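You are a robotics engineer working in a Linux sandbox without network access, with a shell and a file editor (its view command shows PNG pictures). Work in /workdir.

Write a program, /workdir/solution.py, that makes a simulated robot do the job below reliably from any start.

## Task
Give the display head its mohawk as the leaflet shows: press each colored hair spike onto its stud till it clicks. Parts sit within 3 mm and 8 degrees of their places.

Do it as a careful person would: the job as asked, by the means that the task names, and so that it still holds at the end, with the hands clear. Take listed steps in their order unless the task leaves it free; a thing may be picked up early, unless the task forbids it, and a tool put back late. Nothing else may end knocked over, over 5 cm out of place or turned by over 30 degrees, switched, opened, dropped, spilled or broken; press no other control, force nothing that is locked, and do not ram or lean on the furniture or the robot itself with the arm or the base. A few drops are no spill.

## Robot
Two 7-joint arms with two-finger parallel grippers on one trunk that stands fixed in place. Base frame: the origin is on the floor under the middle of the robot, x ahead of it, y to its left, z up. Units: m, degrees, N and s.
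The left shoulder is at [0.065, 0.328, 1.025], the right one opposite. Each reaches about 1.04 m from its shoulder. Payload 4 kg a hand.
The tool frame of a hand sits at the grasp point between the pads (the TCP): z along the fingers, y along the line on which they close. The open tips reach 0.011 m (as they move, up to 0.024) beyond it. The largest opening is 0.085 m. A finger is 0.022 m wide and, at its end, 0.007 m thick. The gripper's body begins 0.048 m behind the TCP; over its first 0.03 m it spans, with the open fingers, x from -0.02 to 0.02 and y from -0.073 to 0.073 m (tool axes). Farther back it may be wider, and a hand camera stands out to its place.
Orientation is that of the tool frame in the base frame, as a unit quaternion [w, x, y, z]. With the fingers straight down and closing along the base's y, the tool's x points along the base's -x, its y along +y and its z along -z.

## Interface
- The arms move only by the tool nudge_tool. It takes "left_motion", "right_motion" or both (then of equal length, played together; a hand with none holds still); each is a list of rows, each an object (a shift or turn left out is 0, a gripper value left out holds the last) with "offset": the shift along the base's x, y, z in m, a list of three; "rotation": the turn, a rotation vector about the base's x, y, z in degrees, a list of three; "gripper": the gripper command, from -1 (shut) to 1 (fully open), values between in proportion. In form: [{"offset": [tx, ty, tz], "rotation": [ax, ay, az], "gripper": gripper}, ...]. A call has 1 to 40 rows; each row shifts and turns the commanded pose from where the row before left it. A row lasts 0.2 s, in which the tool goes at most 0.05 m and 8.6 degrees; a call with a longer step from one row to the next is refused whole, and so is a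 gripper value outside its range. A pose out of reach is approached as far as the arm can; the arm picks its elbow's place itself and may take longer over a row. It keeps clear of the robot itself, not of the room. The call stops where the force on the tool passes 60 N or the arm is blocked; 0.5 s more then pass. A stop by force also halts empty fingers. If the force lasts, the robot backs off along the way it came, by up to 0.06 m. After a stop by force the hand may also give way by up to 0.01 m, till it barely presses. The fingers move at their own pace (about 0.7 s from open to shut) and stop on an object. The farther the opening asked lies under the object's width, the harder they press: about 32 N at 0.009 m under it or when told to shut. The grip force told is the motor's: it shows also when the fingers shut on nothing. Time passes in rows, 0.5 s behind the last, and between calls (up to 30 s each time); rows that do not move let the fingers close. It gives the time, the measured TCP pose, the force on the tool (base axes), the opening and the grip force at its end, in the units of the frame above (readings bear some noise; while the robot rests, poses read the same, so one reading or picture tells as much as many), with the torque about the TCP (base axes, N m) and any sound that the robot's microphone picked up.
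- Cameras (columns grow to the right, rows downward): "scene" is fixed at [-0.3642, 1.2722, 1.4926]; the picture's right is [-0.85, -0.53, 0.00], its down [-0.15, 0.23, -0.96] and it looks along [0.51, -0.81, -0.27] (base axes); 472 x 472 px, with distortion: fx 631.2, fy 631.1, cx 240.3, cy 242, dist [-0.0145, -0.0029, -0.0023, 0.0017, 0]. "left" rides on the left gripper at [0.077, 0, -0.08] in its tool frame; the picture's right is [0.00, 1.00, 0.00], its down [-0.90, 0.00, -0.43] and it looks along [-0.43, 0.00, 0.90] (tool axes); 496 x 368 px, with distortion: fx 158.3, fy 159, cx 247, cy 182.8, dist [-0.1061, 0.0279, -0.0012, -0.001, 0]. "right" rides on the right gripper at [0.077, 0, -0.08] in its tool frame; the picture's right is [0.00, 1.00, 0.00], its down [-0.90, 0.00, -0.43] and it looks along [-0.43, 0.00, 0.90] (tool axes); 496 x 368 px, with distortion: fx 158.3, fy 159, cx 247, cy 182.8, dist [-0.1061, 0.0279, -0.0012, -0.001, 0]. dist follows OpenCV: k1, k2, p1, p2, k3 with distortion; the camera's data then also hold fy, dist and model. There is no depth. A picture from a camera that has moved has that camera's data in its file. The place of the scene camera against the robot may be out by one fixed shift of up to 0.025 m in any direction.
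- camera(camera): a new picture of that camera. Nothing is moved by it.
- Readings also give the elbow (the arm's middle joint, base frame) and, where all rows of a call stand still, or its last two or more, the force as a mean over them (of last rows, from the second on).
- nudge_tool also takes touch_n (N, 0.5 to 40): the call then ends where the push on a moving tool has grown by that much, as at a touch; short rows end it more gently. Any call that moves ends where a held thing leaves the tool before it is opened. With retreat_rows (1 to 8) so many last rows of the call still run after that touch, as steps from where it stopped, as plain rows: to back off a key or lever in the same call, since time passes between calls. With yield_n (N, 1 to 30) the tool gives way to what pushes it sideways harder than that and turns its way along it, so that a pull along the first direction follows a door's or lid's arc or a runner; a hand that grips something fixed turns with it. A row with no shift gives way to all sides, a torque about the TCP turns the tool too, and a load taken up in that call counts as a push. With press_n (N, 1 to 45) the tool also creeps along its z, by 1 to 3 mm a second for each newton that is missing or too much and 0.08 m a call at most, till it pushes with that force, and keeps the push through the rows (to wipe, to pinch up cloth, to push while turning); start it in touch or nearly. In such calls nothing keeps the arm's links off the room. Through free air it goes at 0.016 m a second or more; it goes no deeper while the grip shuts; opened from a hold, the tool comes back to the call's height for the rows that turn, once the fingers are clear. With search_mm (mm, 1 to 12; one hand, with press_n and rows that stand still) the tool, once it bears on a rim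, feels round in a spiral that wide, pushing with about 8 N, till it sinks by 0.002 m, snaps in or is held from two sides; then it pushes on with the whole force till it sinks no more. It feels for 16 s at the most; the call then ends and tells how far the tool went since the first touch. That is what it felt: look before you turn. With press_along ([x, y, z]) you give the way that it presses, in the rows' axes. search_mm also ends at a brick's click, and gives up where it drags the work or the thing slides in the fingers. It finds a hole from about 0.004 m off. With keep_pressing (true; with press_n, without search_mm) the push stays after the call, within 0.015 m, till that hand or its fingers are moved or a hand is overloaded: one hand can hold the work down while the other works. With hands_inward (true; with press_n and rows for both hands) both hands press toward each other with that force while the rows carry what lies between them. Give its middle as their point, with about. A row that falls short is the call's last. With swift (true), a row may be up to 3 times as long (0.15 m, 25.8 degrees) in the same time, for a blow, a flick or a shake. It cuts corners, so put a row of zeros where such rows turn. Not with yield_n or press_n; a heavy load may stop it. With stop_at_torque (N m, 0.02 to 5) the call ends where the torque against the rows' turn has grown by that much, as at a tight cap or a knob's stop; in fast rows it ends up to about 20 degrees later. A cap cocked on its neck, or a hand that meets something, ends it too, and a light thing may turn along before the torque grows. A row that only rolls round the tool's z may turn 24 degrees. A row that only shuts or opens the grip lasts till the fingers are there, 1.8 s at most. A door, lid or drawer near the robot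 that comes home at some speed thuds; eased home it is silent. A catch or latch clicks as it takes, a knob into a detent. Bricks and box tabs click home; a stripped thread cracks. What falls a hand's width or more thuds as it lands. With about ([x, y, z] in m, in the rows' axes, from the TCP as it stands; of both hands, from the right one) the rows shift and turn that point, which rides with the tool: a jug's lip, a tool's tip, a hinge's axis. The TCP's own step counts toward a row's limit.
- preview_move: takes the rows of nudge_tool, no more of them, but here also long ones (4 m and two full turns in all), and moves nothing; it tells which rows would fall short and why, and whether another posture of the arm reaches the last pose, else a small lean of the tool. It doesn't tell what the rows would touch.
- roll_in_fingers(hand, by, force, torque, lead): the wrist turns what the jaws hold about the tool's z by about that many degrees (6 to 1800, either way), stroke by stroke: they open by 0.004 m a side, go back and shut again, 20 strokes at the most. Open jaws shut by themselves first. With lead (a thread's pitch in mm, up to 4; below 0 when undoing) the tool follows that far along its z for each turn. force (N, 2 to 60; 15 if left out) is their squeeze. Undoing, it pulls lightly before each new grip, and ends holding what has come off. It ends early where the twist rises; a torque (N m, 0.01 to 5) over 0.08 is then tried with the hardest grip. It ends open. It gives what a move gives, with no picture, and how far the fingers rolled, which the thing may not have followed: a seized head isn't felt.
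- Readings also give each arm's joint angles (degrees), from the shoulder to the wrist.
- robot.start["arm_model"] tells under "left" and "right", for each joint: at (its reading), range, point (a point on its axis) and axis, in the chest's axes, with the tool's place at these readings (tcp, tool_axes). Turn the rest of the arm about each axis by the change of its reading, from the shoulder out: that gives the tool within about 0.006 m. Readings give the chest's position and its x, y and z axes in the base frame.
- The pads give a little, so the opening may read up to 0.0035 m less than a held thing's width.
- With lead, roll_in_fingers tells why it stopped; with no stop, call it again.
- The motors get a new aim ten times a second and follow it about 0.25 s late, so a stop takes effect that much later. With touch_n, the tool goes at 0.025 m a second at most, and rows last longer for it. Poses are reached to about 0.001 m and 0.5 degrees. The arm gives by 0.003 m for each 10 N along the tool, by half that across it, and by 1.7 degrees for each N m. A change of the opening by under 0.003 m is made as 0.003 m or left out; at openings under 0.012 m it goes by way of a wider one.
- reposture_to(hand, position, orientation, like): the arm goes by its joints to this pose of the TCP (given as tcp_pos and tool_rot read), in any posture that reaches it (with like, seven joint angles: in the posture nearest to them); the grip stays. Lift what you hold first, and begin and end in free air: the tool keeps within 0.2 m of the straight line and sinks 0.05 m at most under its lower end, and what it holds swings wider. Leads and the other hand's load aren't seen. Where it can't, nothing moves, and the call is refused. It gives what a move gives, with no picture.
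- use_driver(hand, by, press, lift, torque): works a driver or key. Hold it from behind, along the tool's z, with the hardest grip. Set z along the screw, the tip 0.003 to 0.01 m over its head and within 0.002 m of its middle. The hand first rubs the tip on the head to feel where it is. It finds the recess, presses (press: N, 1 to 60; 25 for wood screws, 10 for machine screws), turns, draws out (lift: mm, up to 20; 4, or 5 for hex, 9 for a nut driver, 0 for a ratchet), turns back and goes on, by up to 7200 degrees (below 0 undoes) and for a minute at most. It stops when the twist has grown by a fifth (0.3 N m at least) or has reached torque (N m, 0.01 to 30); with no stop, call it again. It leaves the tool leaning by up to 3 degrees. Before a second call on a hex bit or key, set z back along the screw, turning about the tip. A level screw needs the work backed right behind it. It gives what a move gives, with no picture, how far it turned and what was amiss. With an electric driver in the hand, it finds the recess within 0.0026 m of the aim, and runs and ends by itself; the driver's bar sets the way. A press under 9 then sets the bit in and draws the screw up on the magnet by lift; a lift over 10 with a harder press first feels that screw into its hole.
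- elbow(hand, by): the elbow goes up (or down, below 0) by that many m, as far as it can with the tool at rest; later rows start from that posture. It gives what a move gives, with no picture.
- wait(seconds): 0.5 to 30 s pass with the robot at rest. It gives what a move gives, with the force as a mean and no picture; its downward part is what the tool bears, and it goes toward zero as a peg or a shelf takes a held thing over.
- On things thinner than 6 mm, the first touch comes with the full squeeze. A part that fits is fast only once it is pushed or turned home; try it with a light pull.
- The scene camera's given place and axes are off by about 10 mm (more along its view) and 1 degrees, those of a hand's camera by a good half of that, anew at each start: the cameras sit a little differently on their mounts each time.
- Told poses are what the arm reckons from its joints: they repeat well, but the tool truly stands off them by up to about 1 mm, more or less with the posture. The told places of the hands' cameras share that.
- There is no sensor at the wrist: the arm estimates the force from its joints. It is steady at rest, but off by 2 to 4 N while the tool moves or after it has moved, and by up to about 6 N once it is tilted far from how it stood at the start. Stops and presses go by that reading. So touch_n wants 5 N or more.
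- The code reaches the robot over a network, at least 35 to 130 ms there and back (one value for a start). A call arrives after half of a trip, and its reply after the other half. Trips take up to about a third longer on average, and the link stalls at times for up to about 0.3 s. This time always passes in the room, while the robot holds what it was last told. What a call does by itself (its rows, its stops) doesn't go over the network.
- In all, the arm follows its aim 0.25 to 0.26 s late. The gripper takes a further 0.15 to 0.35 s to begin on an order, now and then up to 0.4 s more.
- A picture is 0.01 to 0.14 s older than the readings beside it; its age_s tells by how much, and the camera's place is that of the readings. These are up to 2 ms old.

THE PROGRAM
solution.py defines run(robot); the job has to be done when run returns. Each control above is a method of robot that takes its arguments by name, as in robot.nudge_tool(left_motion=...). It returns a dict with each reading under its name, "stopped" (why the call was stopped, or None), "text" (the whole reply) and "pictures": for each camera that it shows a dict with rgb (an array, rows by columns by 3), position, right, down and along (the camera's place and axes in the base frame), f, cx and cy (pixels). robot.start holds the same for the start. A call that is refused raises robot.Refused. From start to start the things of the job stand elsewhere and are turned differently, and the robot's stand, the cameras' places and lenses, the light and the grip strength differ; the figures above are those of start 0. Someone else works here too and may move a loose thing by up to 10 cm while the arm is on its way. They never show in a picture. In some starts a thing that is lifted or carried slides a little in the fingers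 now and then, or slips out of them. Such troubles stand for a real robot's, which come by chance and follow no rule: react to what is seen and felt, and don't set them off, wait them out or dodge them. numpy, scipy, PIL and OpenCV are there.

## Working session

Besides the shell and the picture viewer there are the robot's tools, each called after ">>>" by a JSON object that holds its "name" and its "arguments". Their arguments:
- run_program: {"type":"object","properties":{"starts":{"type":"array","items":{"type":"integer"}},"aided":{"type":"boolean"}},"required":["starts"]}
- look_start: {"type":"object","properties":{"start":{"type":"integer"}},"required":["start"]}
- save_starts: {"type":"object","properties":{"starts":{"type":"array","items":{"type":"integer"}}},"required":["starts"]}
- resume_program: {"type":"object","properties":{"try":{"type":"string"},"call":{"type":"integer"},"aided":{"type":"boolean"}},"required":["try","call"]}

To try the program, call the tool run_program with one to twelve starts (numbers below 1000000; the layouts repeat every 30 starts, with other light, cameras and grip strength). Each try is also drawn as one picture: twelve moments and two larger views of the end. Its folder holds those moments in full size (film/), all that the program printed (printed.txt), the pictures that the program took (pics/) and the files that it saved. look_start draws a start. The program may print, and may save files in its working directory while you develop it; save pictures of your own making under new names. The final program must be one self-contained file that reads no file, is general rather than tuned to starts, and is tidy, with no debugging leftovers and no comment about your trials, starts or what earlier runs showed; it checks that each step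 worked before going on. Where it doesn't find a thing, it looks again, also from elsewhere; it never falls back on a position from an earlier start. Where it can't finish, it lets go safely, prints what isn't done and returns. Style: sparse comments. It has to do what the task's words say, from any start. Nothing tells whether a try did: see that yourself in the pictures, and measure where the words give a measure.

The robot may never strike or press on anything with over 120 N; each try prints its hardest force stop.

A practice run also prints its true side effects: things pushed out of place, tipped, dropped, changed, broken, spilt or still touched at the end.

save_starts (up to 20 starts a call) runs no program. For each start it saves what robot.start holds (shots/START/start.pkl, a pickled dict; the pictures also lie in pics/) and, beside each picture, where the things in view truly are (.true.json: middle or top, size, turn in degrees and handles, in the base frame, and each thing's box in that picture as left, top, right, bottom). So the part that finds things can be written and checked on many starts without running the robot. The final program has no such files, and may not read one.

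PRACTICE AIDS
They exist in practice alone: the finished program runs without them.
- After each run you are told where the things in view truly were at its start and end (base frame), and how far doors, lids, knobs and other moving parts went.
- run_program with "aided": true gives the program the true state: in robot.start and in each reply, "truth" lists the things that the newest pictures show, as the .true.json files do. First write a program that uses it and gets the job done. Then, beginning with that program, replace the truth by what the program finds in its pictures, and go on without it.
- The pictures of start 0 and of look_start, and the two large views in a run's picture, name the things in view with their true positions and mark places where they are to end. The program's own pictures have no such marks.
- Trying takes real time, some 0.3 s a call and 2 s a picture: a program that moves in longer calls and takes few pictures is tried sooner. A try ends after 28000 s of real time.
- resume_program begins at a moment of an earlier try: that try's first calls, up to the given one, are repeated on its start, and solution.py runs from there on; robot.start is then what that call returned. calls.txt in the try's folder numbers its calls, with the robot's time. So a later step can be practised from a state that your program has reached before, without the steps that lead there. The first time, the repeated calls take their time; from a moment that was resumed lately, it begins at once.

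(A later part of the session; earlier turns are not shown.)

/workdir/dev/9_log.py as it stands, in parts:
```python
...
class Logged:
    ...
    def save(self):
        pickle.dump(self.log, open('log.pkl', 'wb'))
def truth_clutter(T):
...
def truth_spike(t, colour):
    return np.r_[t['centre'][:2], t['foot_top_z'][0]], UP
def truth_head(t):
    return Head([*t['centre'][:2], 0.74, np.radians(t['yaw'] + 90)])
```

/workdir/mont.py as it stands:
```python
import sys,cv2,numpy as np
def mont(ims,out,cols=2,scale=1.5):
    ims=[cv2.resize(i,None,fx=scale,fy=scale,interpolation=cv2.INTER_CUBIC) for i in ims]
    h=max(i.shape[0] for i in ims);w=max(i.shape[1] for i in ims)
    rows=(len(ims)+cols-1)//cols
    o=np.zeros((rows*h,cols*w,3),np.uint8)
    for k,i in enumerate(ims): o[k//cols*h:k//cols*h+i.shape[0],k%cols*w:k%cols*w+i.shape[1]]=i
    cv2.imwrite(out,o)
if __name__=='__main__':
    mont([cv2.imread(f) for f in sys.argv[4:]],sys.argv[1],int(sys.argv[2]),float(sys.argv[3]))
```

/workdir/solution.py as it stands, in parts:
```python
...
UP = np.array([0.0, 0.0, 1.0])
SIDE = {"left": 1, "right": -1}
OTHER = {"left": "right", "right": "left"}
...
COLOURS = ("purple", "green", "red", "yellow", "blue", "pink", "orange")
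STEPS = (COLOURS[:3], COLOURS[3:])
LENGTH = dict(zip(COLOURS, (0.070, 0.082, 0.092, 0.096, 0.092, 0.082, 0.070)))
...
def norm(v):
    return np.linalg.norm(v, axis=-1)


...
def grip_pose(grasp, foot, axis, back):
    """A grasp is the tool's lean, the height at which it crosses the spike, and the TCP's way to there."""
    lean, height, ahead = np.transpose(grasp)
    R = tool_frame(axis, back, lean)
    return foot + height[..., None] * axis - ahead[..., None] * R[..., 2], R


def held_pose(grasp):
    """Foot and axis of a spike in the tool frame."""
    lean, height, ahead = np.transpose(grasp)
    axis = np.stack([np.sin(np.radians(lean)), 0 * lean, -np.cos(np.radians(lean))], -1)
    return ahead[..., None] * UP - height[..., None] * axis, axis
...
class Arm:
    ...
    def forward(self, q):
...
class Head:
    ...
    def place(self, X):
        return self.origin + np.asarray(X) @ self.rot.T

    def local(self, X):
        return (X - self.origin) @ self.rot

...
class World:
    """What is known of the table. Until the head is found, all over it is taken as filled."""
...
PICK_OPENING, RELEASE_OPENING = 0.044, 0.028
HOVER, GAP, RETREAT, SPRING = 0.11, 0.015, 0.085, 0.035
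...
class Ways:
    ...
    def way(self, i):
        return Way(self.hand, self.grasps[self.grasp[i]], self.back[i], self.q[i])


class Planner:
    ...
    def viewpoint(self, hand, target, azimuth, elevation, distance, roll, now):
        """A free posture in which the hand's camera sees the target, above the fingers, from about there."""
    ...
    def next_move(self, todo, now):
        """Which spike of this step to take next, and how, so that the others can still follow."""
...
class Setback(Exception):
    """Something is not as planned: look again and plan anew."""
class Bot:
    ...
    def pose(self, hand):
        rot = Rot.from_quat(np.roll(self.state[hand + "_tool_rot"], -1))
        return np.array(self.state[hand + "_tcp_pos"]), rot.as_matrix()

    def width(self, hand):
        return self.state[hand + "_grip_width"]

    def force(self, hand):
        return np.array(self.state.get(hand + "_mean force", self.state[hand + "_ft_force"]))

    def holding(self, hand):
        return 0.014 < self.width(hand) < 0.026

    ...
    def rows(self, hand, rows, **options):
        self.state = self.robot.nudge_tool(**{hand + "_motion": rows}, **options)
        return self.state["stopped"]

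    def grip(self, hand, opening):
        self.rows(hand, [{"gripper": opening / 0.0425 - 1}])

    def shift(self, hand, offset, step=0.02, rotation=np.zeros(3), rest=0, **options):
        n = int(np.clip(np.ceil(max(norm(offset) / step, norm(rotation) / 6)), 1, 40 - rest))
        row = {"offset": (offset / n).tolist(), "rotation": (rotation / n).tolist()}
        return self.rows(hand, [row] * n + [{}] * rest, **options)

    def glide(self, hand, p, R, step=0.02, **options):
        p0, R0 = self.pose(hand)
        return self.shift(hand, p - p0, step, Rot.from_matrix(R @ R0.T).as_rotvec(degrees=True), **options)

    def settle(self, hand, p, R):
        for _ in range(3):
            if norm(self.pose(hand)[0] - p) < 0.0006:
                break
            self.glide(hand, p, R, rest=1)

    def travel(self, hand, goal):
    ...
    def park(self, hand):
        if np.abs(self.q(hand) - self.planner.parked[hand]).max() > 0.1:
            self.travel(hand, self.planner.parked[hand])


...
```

>>> {"name": "run_program", "arguments": {"starts": [26], "aided": true}}

```text
start 26: the program ran to its end; ended at 135 s after 67 calls; force stops 0; side effects: none; picture: runs/012_start26/film.png
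truly, at the start (base frame, m): display head middle [0.639, -0.138, 0.849], turned -100.0 degrees; purple hair spike middle [0.701, -0.314, 0.775], turned -69.0 degrees; green hair spike middle [0.686, 0.075, 0.781], turned -93.0 degrees; red hair spike middle [0.48, -0.273, 0.786], turned -84.0 degrees; yellow hair spike middle [0.774, -0.102, 0.788], turned -77.0 degrees; blue hair spike middle [0.538, -0.013, 0.786], turned -130.0 degrees; pink hair spike middle [0.586, -0.299, 0.781], turned -80.0 degrees; orange hair spike middle [0.765, 0.074, 0.775], turned -100.0 degrees; filter cap middle [0.724, 0.329, 0.901], turned -100.0 degrees
truly, at the end (base frame, m): display head middle [0.639, -0.138, 0.849], turned -100.0 degrees; purple hair spike middle [0.701, -0.314, 0.775], turned -69.0 degrees; green hair spike middle [0.686, 0.075, 0.781], turned -93.0 degrees; red hair spike middle [0.48, -0.273, 0.786], turned -84.0 degrees; yellow hair spike middle [0.774, -0.102, 0.788], turned -77.0 degrees; blue hair spike middle [0.538, -0.013, 0.786], turned -130.0 degrees; pink hair spike middle [0.586, -0.299, 0.781], turned -80.0 degrees; orange hair spike middle [0.765, 0.074, 0.775], turned -100.0 degrees
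left (15, 55, 0.52, 0) [ 47.8 -15.5   0.3 118.9  30.   43.6 -42.9] [ 386.   129.  1125.4] 21.2
   POSTURE OFF [ 8. -0.  8.  0. -0. -0.  0.] [ 37.   1. -26. 102.  41.  65. -84.]
left (-10, 60, 0.55, -50) [  29.9   24.1  -57.    82.6   57.3   92.5 -138.2] [ 404.3  -10.1 1136.4] 28.5
left (0, 50, 0.33, 0) [  48.2   38.9  -40.9  101.9   83.1   71.2 -124.4] [ 406.8 -117.1  955.5] 30.8
left (50, 45, 0.32, 0) [ 17.4  20.    0.  126.8  73.2 -29.5 -40. ] [493.   40.  955.8] 38.4
left (25, 65, 0.36, 90) [33.7 21.  -0.  88.2 -9.  44.  88.2] [ 529.5  -26.5 1040.3] 47.3
left (10, 42, 0.3, 180) [ 57.   28.4  -0.   92.   42.2  39.1 104.8] [ 498.  -107.   989.1] 50.9
no view (-35, 50, 0.33, -60)
left (70, 60, 0.34, -70) [ 30.7  18.2  -0.1 103.3 -27.5  28.8 -11.6] [ 506.9  -16.6 1005.1] 59.2
   POSTURE OFF [11. -0. 11.  0. -0. -0. -0.] [ -4.   0.   1.  97. -11.  69.  12.]
   POSTURE OFF [-7.  0. -7.  0.  0. -0. -0.] [-12.   1.  -1.  91.  10.  81.  10.]
right (15, 55, 0.52, 0) [ 50.2  -8.4   0.2 118.1  36.1  42.1 -58.4] [ 405.4 -105.8 1099.4] 73.8
right (-10, 60, 0.55, -50) [  22.4   20.7  -68.8   85.4   57.4   95.1 -136.7] [ 375.2   -7.4 1164.6] 79.5
right (0, 50, 0.33, 0) [  59.4   17.5    0.1  127.9   74.    43.5 -125.9] [ 430.7 -104.   948.7] 84.6
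right (50, 45, 0.32, 0) [-28.3  29.8   0.1 124.8 103.1 -54.  -29.2] [ 502.  -290.6  917. ] 92.6
right (25, 65, 0.36, 90) [ -4.8   9.    0.  104.9 149.6 -50.6 -42.4] [ 518.1 -246.5 1044.8] 95.9
   POSTURE OFF [-7.  0. -7. -0.  0.  0. -0.] [ -6.   2.   1. 122. 116. -38.  15.]
right (10, 42, 0.3, 180) [ 35.5  10.1  -0.  120.4  49.1  24.9 115.6] [ 499.5 -135.6  987.3] 107.1
right (-35, 50, 0.33, -60) [  57.7   34.9    0.    77.6 -141.5  -78.    21.8] [ 486.4   -8.3 1006.6] 121.5
right (70, 60, 0.34, -70) [ -8.7  11.6   0.1 111.6 -41.5  47.5  32.3] [ 507.3 -244.5 1007.7] 131.5
TRUTH display head [  0.   0. 109.] [0.2, 0.15, 0.218] 0.0
TRUTH filter cap [  2.6 474.7 161. ] [0.058, 0.058, 0.058] 0.0
TRUTH cracked fan [ 31.9 314.3  10. ] [0.041, 0.041, 0.02] 0.0
TRUTH cordless hairdryer [ 64.6 474.4  85. ] [0.066, 0.189, 0.147] 0.0
TRUTH mohawk leaflet [293.3   0.9 133. ] [0.42, 0.193, 0.265] -3.0
```

```bash
cd /workdir && cat > lg.py <<'E'
import pickle,cv2,numpy as np,sys,glob
from mont import mont
def load(run):
    return pickle.load(open(glob.glob(f'runs/{run}*/log.pkl')[0],'rb'))
def show(L,out='tmp/a.png',cols=4,scale=0.9):
    ims=[]
    for i,e in L:
        im=np.ascontiguousarray(e['picture']['rgb'][:,:,::-1]);cv2.putText(im,f"{i} {e['hand']} {e['tag']}",(5,360),0,0.5,(0,255,255));ims.append(im)
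    mont(ims,out,cols,scale)
if __name__=='__main__':
    L=[(i,e) for i,e in enumerate(load(sys.argv[1])) if e['hand']!='scene']
    if len(sys.argv)>2: L=[x for x in L if eval(sys.argv[2],{'i':x[0],'tag':x[1]['tag'],'hand':x[1]['hand']})]
    show(L[:20],cols=4 if len(L)>9 else 3,scale=0.9 if len(L)>9 else 1.2)
E
python lg.py 012
```

```text
(no output)
```

View /workdir/tmp/a.png

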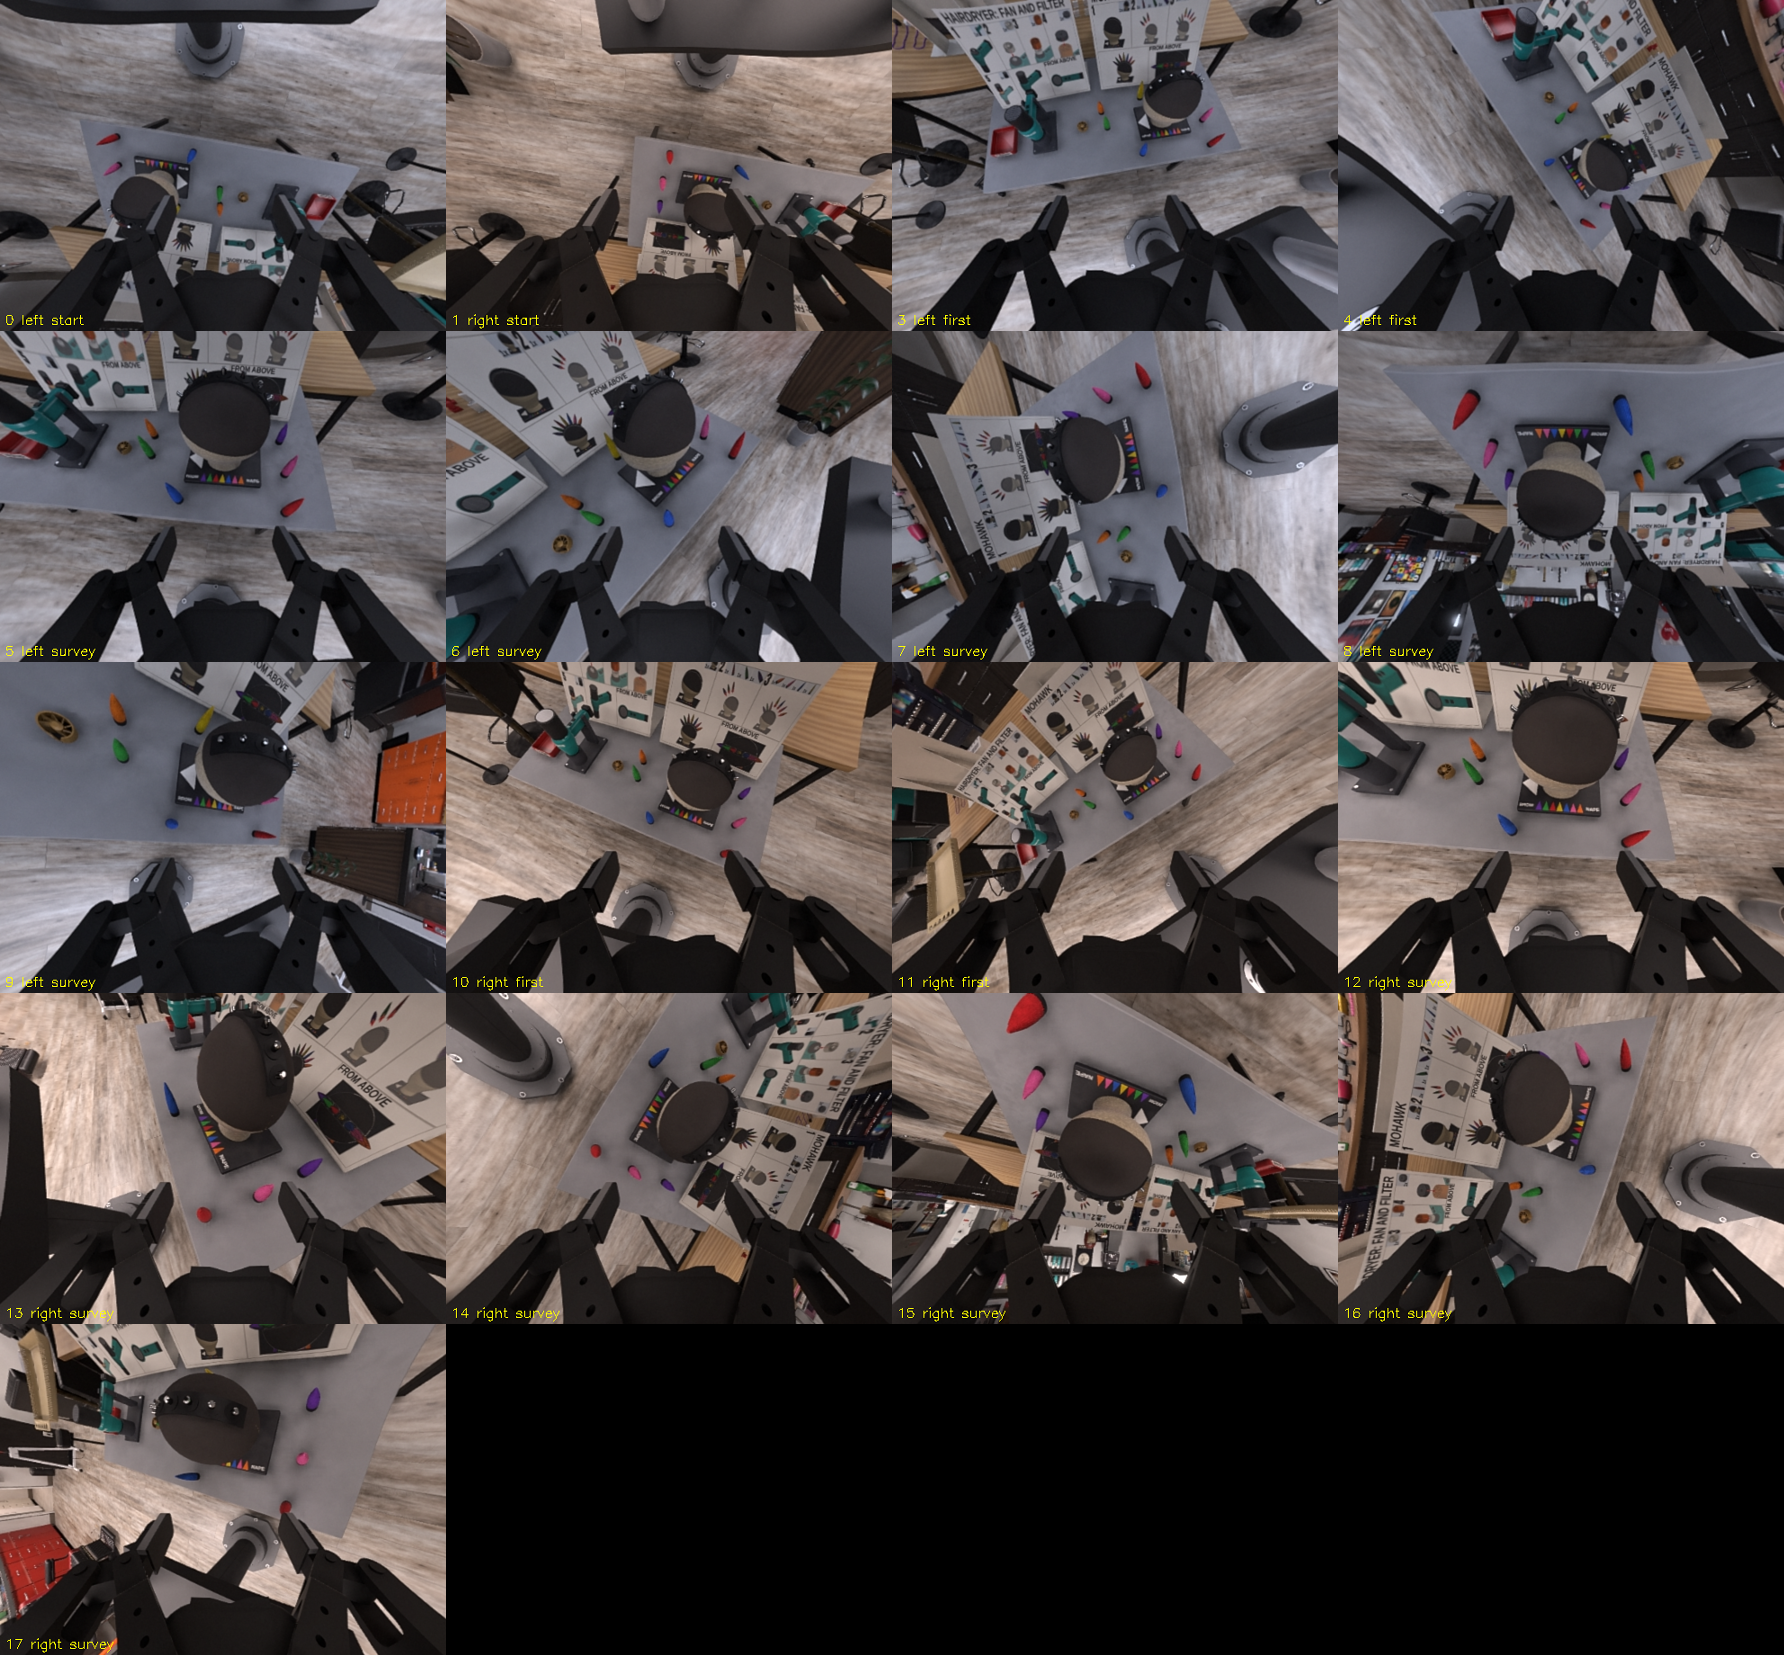

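```bash
cd /workdir && cat > dev/job_aided.py <<'E'

VIEWS = ((0, 50, 0.33, 0), (50, 45, 0.32, 0), (25, 65, 0.36, 90), (10, 42, 0.30, 180), (-35, 50, 0.33, -60), (70, 60, 0.34, -70))
class Job:
    def __init__(self, robot):
        self.robot = robot
        self.world = World(); self.planner = Planner(robot.start, self.world); self.bot = Bot(robot, self.planner)
    def look(self, hand, tag):
        self.robot.tag = tag
        r = self.robot.camera(camera=hand)
        self.seen = {t['name']: t for t in r['truth']}
        T = self.robot.truth; world = self.world
        if 'display head' in T:
            h = truth_head(T['display head'])
            if world.head and np.abs(h.pose - world.head.pose).max() > 1e-4: print('   HEAD MOVED', (h.pose - world.head.pose) * 1000, tag)
            world.head = h
        for c in COLOURS:
            t = self.seen.get(c + ' hair spike')
            if t and c not in world.placed and c not in [l[0] for l in self.bot.load.values()]:
                new = truth_spike(t, c)
                if c in world.loose and norm(new[0] - world.loose[c][0]) > 0.0015 or t['tilt']: print('   SPIKE MOVED', c, t, tag)
                world.loose[c] = new
    def view(self, hand, target, view, tag):
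        q = self.planner.viewpoint(hand, target, *view, self.bot.q(hand))
        if q is None: return print('no view', view)
        self.bot.travel(hand, q); self.look(hand, tag)
    def survey(self):
        for hand in SIDE: self.bot.park(hand)
        for hand in SIDE:
            for view in ((15, 55, 0.52, 0), (-10, 60, 0.55, -50)):
                self.view(hand, np.array([0.66, 0.05 * SIDE[hand], 0.78]), view, 'first')
            self.world.clutter = truth_clutter(self.robot.truth)
            for view in VIEWS:
                self.view(hand, self.world.head.place([-0.03, 0, 0.06]), view, 'survey')
            self.bot.park(hand)
        self.world.clutter = truth_clutter(self.robot.truth)
        for n, t in self.robot.truth.items():
            if 'leaflet' in n: print('TRUTH', n, self.world.head.local(np.array(t['centre'])) * 1000, t['size'], t['yaw'] + 90 - np.degrees(self.world.head.pose[3]))
    def fetch(self, colour, way):
        bot, world, hand = self.bot, self.world, way.hand
        planned = world.loose[colour][0]
        bot.grip(hand, PICK_OPENING)
        bot.travel(hand, way.q)
        for height, tag in ((0.045, 'hover'), (0, 'mid')):
            self.look(hand, f'{tag} {colour}')
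            if norm(world.loose[colour][0] - planned) > 0.006: 
                bot.glide(hand, *[a[0] for a in self.planner.arms[hand].forward(way.q[None])[:2]])
                raise Setback('moved')
            p, R = grip_pose(way.grasp, *world.loose[colour], way.back)
            bot.glide(hand, p + height * UP, R, rest=1)
        bot.settle(hand, p, R)
        self.look(hand, f'around {colour}')
        bot.grip(hand, 0)
        p1, R1 = bot.pose(hand)
        print('   shut', bot.width(hand) * 1000, bot.state[hand + '_gripper_force'], (p1 - p) @ R * 1000, bot.force(hand))
        del world.loose[colour]
        bot.load[hand] = colour, way.grasp
        self.look(hand, f'shut {colour}')
        bot.glide(hand, p + HOVER * UP, R)
        self.look(hand, f'lifted {colour}'); self.inhand(hand, colour, way)
        if not bot.holding(hand): raise Setback('lost at lift')
    def inhand(self, hand, colour, way):
        t = self.seen.get(colour + ' hair spike'); p, R = self.bot.pose(hand); foot, axis = held_pose(way.grasp)
        if t: print('   in hand', ((t['centre'] - p) @ R - foot - axis * LENGTH[colour] / 2) * 1000, 'tilt', t['tilt'], np.degrees(np.arccos((R @ axis)[2].clip(-1, 1))).round(1), self.bot.width(hand))
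    def mount(self, colour, way):
        bot, world, hand = self.bot, self.world, way.hand
        bot.travel(hand, way.q)
        self.look(hand, f'standoff {colour}'); self.inhand(hand, colour, way)
        foot, axis = world.head.seat(colour)
        p, R = grip_pose(way.grasp, foot, axis, way.back)
        B = np.array([world.head.rot[:, 0], np.cross(axis, world.head.rot[:, 0]), axis])
        def say(tag): print('     ', tag, 'pos', B @ (bot.pose(hand)[0] - p) * 1000, 'F', B @ bot.force(hand), 'rot', B @ Rot.from_matrix(bot.pose(hand)[1] @ R.T).as_rotvec(degrees=True), round(bot.width(hand) * 1000, 1))
        bot.glide(hand, p + GAP * axis, R, rest=1); bot.settle(hand, p + GAP * axis, R); say('above')
        self.look(hand, f'above {colour}')
        aim = bot.pose(hand)[0] - (GAP + 0.004) * axis
        bot.shift(hand, -(GAP + 0.004) * axis, step=0.003, rest=2); say('down')
        if (bot.pose(hand)[0] - p) @ axis > 0.0045:
            bot.rows(hand, [{}] * 3, press_n=12, press_along=(-axis).tolist(), search_mm=6); say('search')
            aim = bot.pose(hand)[0]
        for _ in range(10):
            if 'snap' in bot.state['text'] or bot.force(hand) @ axis > 42: break
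            bot.shift(hand, -0.004 * axis, step=0.002, rest=2); aim = aim - 0.004 * axis; say('press')
        print('   RESULT', colour, 'snap' in bot.state['text'], round(bot.force(hand) @ axis))
        self.look(hand, f'pressed {colour}')
        bot.shift(hand, bot.pose(hand)[0] - aim, step=0.008, rest=2); say('unloaded')
        bot.grip(hand, RELEASE_OPENING); say('open')
        del bot.load[hand]; world.placed.add(colour)
        bot.shift(hand, -RETREAT * R[:, 2], step=0.012)
        self.look(hand, f'out {colour}')
        t = self.seen.get(colour + ' hair spike')
        if t: print('   seated', B @ (t['centre'] - foot - axis * LENGTH[colour] / 2) * 1000, t['tilt'])
    def work(self):
        bot, world = self.bot, self.world
        self.survey(); setbacks = 0
        for step in STEPS:
            while todo := [c for c in step if c not in world.placed]:
                try:
                    colour, pick, seat = self.planner.next_move(todo, {h: bot.q(h) for h in SIDE})
                    if pick is None: return print('NO WAY', colour)
                    hand = pick.hand
                    print(bot.state['time'], colour, hand, pick.grasp * [1, 1000, 1000], pick.back @ world.head.rot, seat.back @ world.head.rot, np.degrees(seat.q))
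                    bot.park(OTHER[hand])
                    self.view(hand, world.head.place([-0.03, 0, 0.06]), VIEWS[0], 'inspect')
                    self.fetch(colour, pick)
                    self.mount(colour, seat)
                except Setback as why:
                    print('SETBACK', why); setbacks += 1
                    if bot.load or setbacks > 3:
                        for h in list(bot.load): self.look(h, 'lost'); self.look(OTHER[h], 'lost')
                        return
        self.view(hand, world.head.place([-0.03, 0, 0.12]), VIEWS[0], 'final')
        bot.park(hand)
        for c in COLOURS:
            t = self.robot.truth[c + ' hair spike']; foot, axis = world.head.seat(c)
            print('END', c, (t['centre'] - foot - axis * LENGTH[c] / 2) * 1000, t['tilt'])
def run(robot):
    robot = Logged(robot)
    try: Job(robot).work()
    finally: robot.save()
E
cat parts/[0-4]_*.py dev/9_log.py dev/job_aided.py > solution.py && python -c "import solution"
```

```text
(no output)
```

>>> {"name": "run_program", "arguments": {"starts": [12,0], "aided": true}}

```text
start 12: the program ran to its end; ended at 579 s after 348 calls; force stops 0; side effects: none; picture: runs/013_start12/film.png
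truly, at the start (base frame, m): display head middle [0.653, -0.022, 0.849], turned -89.0 degrees; purple hair spike middle [0.668, -0.193, 0.775], turned -79.0 degrees; green hair spike middle [0.655, 0.236, 0.781], turned -99.0 degrees; red hair spike middle [0.525, -0.225, 0.786], turned -62.0 degrees; yellow hair spike middle [0.66, 0.14, 0.788], turned -90.0 degrees; blue hair spike middle [0.531, 0.032, 0.786], turned -75.0 degrees; pink hair spike middle [0.594, -0.168, 0.781], turned -72.0 degrees; orange hair spike middle [0.747, 0.208, 0.775], turned -100.0 degrees; filter cap middle [0.648, 0.453, 0.901], turned -89.0 degrees
truly, at the end (base frame, m): display head middle [0.651, -0.021, 0.849], turned -90.0 degrees; purple hair spike middle [0.651, 0.079, 0.95], turned -121.0 degrees; green hair spike middle [0.651, 0.054, 0.98], turned -144.0 degrees; red hair spike middle [0.651, 0.02, 1.002], turned -71.0 degrees; yellow hair spike middle [0.651, -0.021, 1.011], turned -30.0 degrees; blue hair spike middle [0.651, -0.063, 1.002], turned 14.0 degrees; pink hair spike middle [0.651, -0.097, 0.98], turned -57.0 degrees; orange hair spike middle [0.651, -0.122, 0.95], turned -144.0 degrees; filter cap middle [0.648, 0.453, 0.901], turned -89.0 degrees; cordless hairdryer middle [0.709, 0.454, 0.825], turned -89.0 degrees
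] rot [-1.5 -2.  -0.1] 23.2
   RESULT orange True 26
   HEAD MOVED [ -1.    1.    0.  -17.5] pressed orange
      unloaded pos [-2.4 -1.4 -2.9] F [3.2 0.9 3. ] rot [ 0.1 -0.5 -0. ] 22.8
      open pos [-2.3 -0.6 -3.7] F [2.3 2.4 2.7] rot [-0.1 -0.   0.1] 28.3
   seated [-2.7 -1.9 -2.2] 51
   order ('blue', 'pink') [1.25, 2.11]
452.2 blue right [35. 30. 12.] [-1.   0.2  0. ] [-0.2 -0.9 -0.3] [  1.7  32.2   0.   86.7 122.9 -65.7 -75.2]
   shut 22.8 28.5 [-0.  -0.2 -0.2] [ 0.9  0.7 -0.3]
   in hand [-0.1 -0.2  0.4] tilt 0 0.1 0.0228
   in hand [ 0.5 -0.   0.4] tilt 16 16.0 0.0228
      above pos [-0.2  0.1 15.1] F [0.9 1.5 0.4] rot [ 0.2 -0.1  0.1] 22.8
      down pos [ 0.1 -1.   1.2] F [-0.1 -0.2  8.1] rot [ 0.5 -0.3 -0. ] 22.8
      press pos [ 0.1 -1.   1. ] F [-2.7 -0.9 13.4] rot [ 0.6 -0.4  0.1] 22.8
      press pos [ 0.1 -1.   0.9] F [-4.1 -2.  18.2] rot [ 0.6 -0.5  0.1] 22.8
      press pos [ 0.1 -1.1  0.7] F [-5.5 -2.8 24. ] rot [ 0.7 -0.6  0.1] 22.8
       504.2 nudge_tool ['heard: snap']
      press pos [-0.2 -1.4 -0.4] F [-6.4 -4.7 28.6] rot [ 0.8 -0.7  0.2] 22.8
   RESULT blue True 29
      unloaded pos [-0.1 -1.2 -0.3] F [1.1 1.5 2. ] rot [ 0.3 -0.4  0.1] 22.8
      open pos [ 0.2 -1.1  0.1] F [1.1 1.5 1.2] rot [-0.1 -0.1 -0.1] 28.3
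   seated [ 0.  -1.9 -0.3] 17
   order ('pink',) [2.11]
509.3 pink right [35. 46. 12.] [-0.2 -1.   0. ] [ 0.  -0.8 -0.5] [ -9.2  42.8   0.   83.8 113.8 -83.4 -52.9]
   shut 21.1 29.2 [0.6 0.  0.1] [-0.1  0.   0.9]
   in hand [-0.3  0.2  0.2] tilt 1 0.1 0.0211
   in hand [-0.   0.   0.5] tilt 32 32.2 0.0211
      above pos [-0.5  0.1 15.2] F [ 2.2  0.9 -0.1] rot [ 0.   0.1 -0.2] 21.1
      down pos [ 0.4 -0.8  0.8] F [1.1 0.3 8.2] rot [ 0.4 -0.1  0.2] 21.1
      press pos [ 0.4 -0.9  0.3] F [ 0.8  0.5 13.7] rot [ 0.4 -0.2  0.2] 21.1
       555.0 nudge_tool ['heard: snap']
      press pos [ 0.1 -2.3 -0.3] F [-3.4 -0.2 19.8] rot [ 0.5 -0.2  0.3] 21.1
   RESULT pink True 20
      unloaded pos [ 0.1 -2.3 -0.3] F [2.5 3.8 1.9] rot [ 0.3 -0.2  0.2] 21.1
      open pos [ 0.  -2.4 -0.4] F [2.  3.2 1. ] rot [ 0.3 -0.   0.2] 28.1
   seated [ 0.  -2.2 -1.1] 34
   POSTURE OFF [-11.   0. -11.  -0.   1.   0.  -1.] [ 47.   1.  11. 131.  78.   6. -87.]
   POSTURE OFF [17. -0. 17.  0.  0.  0. -0.] [ 24.  -0. -10. 105.  33.  74. -42.]
END purple [ 0.  -0.3 -2.8] 51
END green [ 0.   0.3 -2.1] 34
END red [ 0.   0.8 -0.8] 17
END yellow [0.  0.  0.5] 0
END blue [ 0.  -1.8 -0.8] 17
END pink [ 0.  -1.3 -2.1] 34
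END orange [ 0.  -0.7 -2.8] 51

start 0: the program ran to its end; ended at 568 s after 343 calls; force stops 0; side effects: none; picture: runs/013_start0/film.png
truly, at the start (base frame, m): display head middle [0.642, 0.115, 0.849], turned -76.0 degrees; purple hair spike middle [0.698, -0.078, 0.775], turned -52.0 degrees; green hair spike middle [0.556, 0.29, 0.781], turned -64.0 degrees; red hair spike middle [0.592, -0.109, 0.786], turned -52.0 degrees; yellow hair spike middle [0.652, 0.273, 0.788], turned -80.0 degrees; blue hair spike middle [0.517, 0.229, 0.786], turned -97.0 degrees; pink hair spike middle [0.69, -0.022, 0.781], turned -63.0 degrees; orange hair spike middle [0.708, 0.37, 0.775], turned -81.0 degrees; filter cap middle [0.525, 0.575, 0.901], turned -76.0 degrees; cordless hairdryer middle [0.584, 0.59, 0.825], turned -76.0 degrees; cracked fan middle [0.593, 0.428, 0.75], turned -76.0 degrees
truly, at the end (base frame, m): display head middle [0.642, 0.115, 0.849], turned -76.0 degrees; purple hair spike middle [0.617, 0.213, 0.95], turned 10.0 degrees; green hair spike middle [0.623, 0.188, 0.98], turned -51.0 degrees; red hair spike middle [0.632, 0.155, 1.002], turned -11.0 degrees; yellow hair spike middle [0.642, 0.115, 1.011], turned -90.0 degrees; blue hair spike middle [0.652, 0.075, 1.002], turned -68.0 degrees; pink hair spike middle [0.66, 0.041, 0.98], turned -163.0 degrees; orange hair spike middle [0.666, 0.017, 0.95], turned -112.0 degrees; filter cap middle [0.525, 0.575, 0.901], turned -76.0 degrees; cordless hairdryer middle [0.584, 0.59, 0.825], turned -76.0 degrees; scrap tray middle [0.51, 0.752, 0.754], turned -76.0 degrees; cracked fan middle [0.593, 0.428, 0.75], turned -76.0 degrees
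 [ 0.4 -0.7  0.3] F [-2.3 -0.8  9.2] rot [-0.3 -0.3 -0.2] 21.2
       413.5 nudge_tool ['heard: snap']
      press pos [ 0.4 -1.9 -1.4] F [-4.8 -1.8 11.9] rot [-0.5 -0.6 -0.3] 21.2
   RESULT pink True 12
      unloaded pos [ 0.5 -2.1 -1.3] F [ 1.4 -1.1  0. ] rot [-0.  -0.1 -0.2] 21.2
      open pos [ 0.5 -1.6 -1.7] F [ 1.2 -0.2 -1.2] rot [-0.  -0.1 -0.2] 28.1
   seated [-0.4 -2.3 -1. ] 34
   order ('blue', 'yellow') [1.22, 3.06]
418.4 blue left [35. 38. 12.] [0.2 1.  0. ] [-0.3  0.9  0.3] [23.8 26.4  0.  75.9 -7.5 58.2 36.7]
   shut 22.0 31.2 [ 0.1  0.1 -0.4] [-0.4  2.2 -0.6]
   in hand [-0.3  1.   0.1] tilt 0 0.1 0.022
   in hand [-1.3  1.8  0.5] tilt 16 16.0 0.022
      above pos [-0.7 -0.3 14.6] F [-1.7 -1.2 -2.2] rot [0.  0.  0.1] 22.0
      down pos [0.3 0.3 1.6] F [1.5 1.1 5.9] rot [-0.3 -0.7  0.2] 22.0
      press pos [0.2 0.4 1.2] F [0.3 1.1 9.2] rot [-0.5 -0.8  0.1] 22.0
       485.8 nudge_tool ['heard: snap']
      press pos [ 1.  -0.7  0.4] F [ 1.3 -1.  12.9] rot [-0.9 -0.8  0.2] 22.0
   RESULT blue True 13
      unloaded pos [ 1.2 -1.   0.5] F [ 0.6 -1.2 -0. ] rot [-0.2 -0.4  0.1] 22.0
      open pos [ 1.4 -0.8  0.4] F [-1.   0.3 -0.5] rot [-0.3  0.1 -0.2] 27.5
   seated [ 0.  -1.2 -0.5] 17
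   order ('yellow',) [3.06]
490.8 yellow left [25. 46. 12.] [-0.2  1.   0. ] [0. 1. 0.] [ 11.1  27.1   0.   73.8 -24.1  69.7  71.5]
   shut 20.9 32.4 [-0.2 -0.3 -0.7] [-0.3 -0.3  0.2]
   in hand [-0.1  1.5  0.9] tilt 0 0.2 0.0209
   in hand [-0.1  1.4  0.4] tilt 0 0.2 0.0209
      above pos [-0.6  0.4 15.5] F [-0.3 -0.3 -2.5] rot [-0.2 -0.  -0. ] 20.9
      down pos [0.2 0.3 1.9] F [-0.9  0.5  6.5] rot [-0.3 -0.4  0.1] 20.9
      press pos [0.2 0.2 1.8] F [-1.8  1.2 11.5] rot [-0.4 -0.5  0. ] 20.9
      press pos [0.3 0.1 1.6] F [-3.1  2.3 16.4] rot [-0.5 -0.6 -0.1] 20.9
      press pos [0.2 0.2 1.5] F [-4.4  3.5 21.2] rot [-0.6 -0.8  0.1] 20.9
       539.2 nudge_tool ['heard: snap']
      press pos [0.9 0.2 0.5] F [-3.7  3.6 24.3] rot [-0.8 -0.9  0.1] 20.9
   RESULT yellow True 24
      unloaded pos [ 1.3 -0.2  0.7] F [-2.4  0.4 -0.4] rot [-0.  -0.1 -0. ] 20.9
      open pos [ 1.2 -0.2  1.4] F [-1.5 -0.1 -1.1] rot [ 0.1 -0.  -0.1] 27.5
   seated [0.  0.  0.5] 0
   POSTURE OFF [-28.   1. -28.  -1.   0.  -1.  -0.] [  52.   -0.    2.  132. -101.  -28.   69.]
END purple [-0.7  0.7 -2.8] 51
END green [-0.9  0.5 -2.1] 34
END red [-0.3  1.  -0.8] 17
END yellow [0.  0.  0.5] 0
END blue [ 0.3 -1.  -0.8] 17
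END pink [-0.1 -1.5 -2.1] 34
END orange [-0.3 -0.7 -2.8] 51
```

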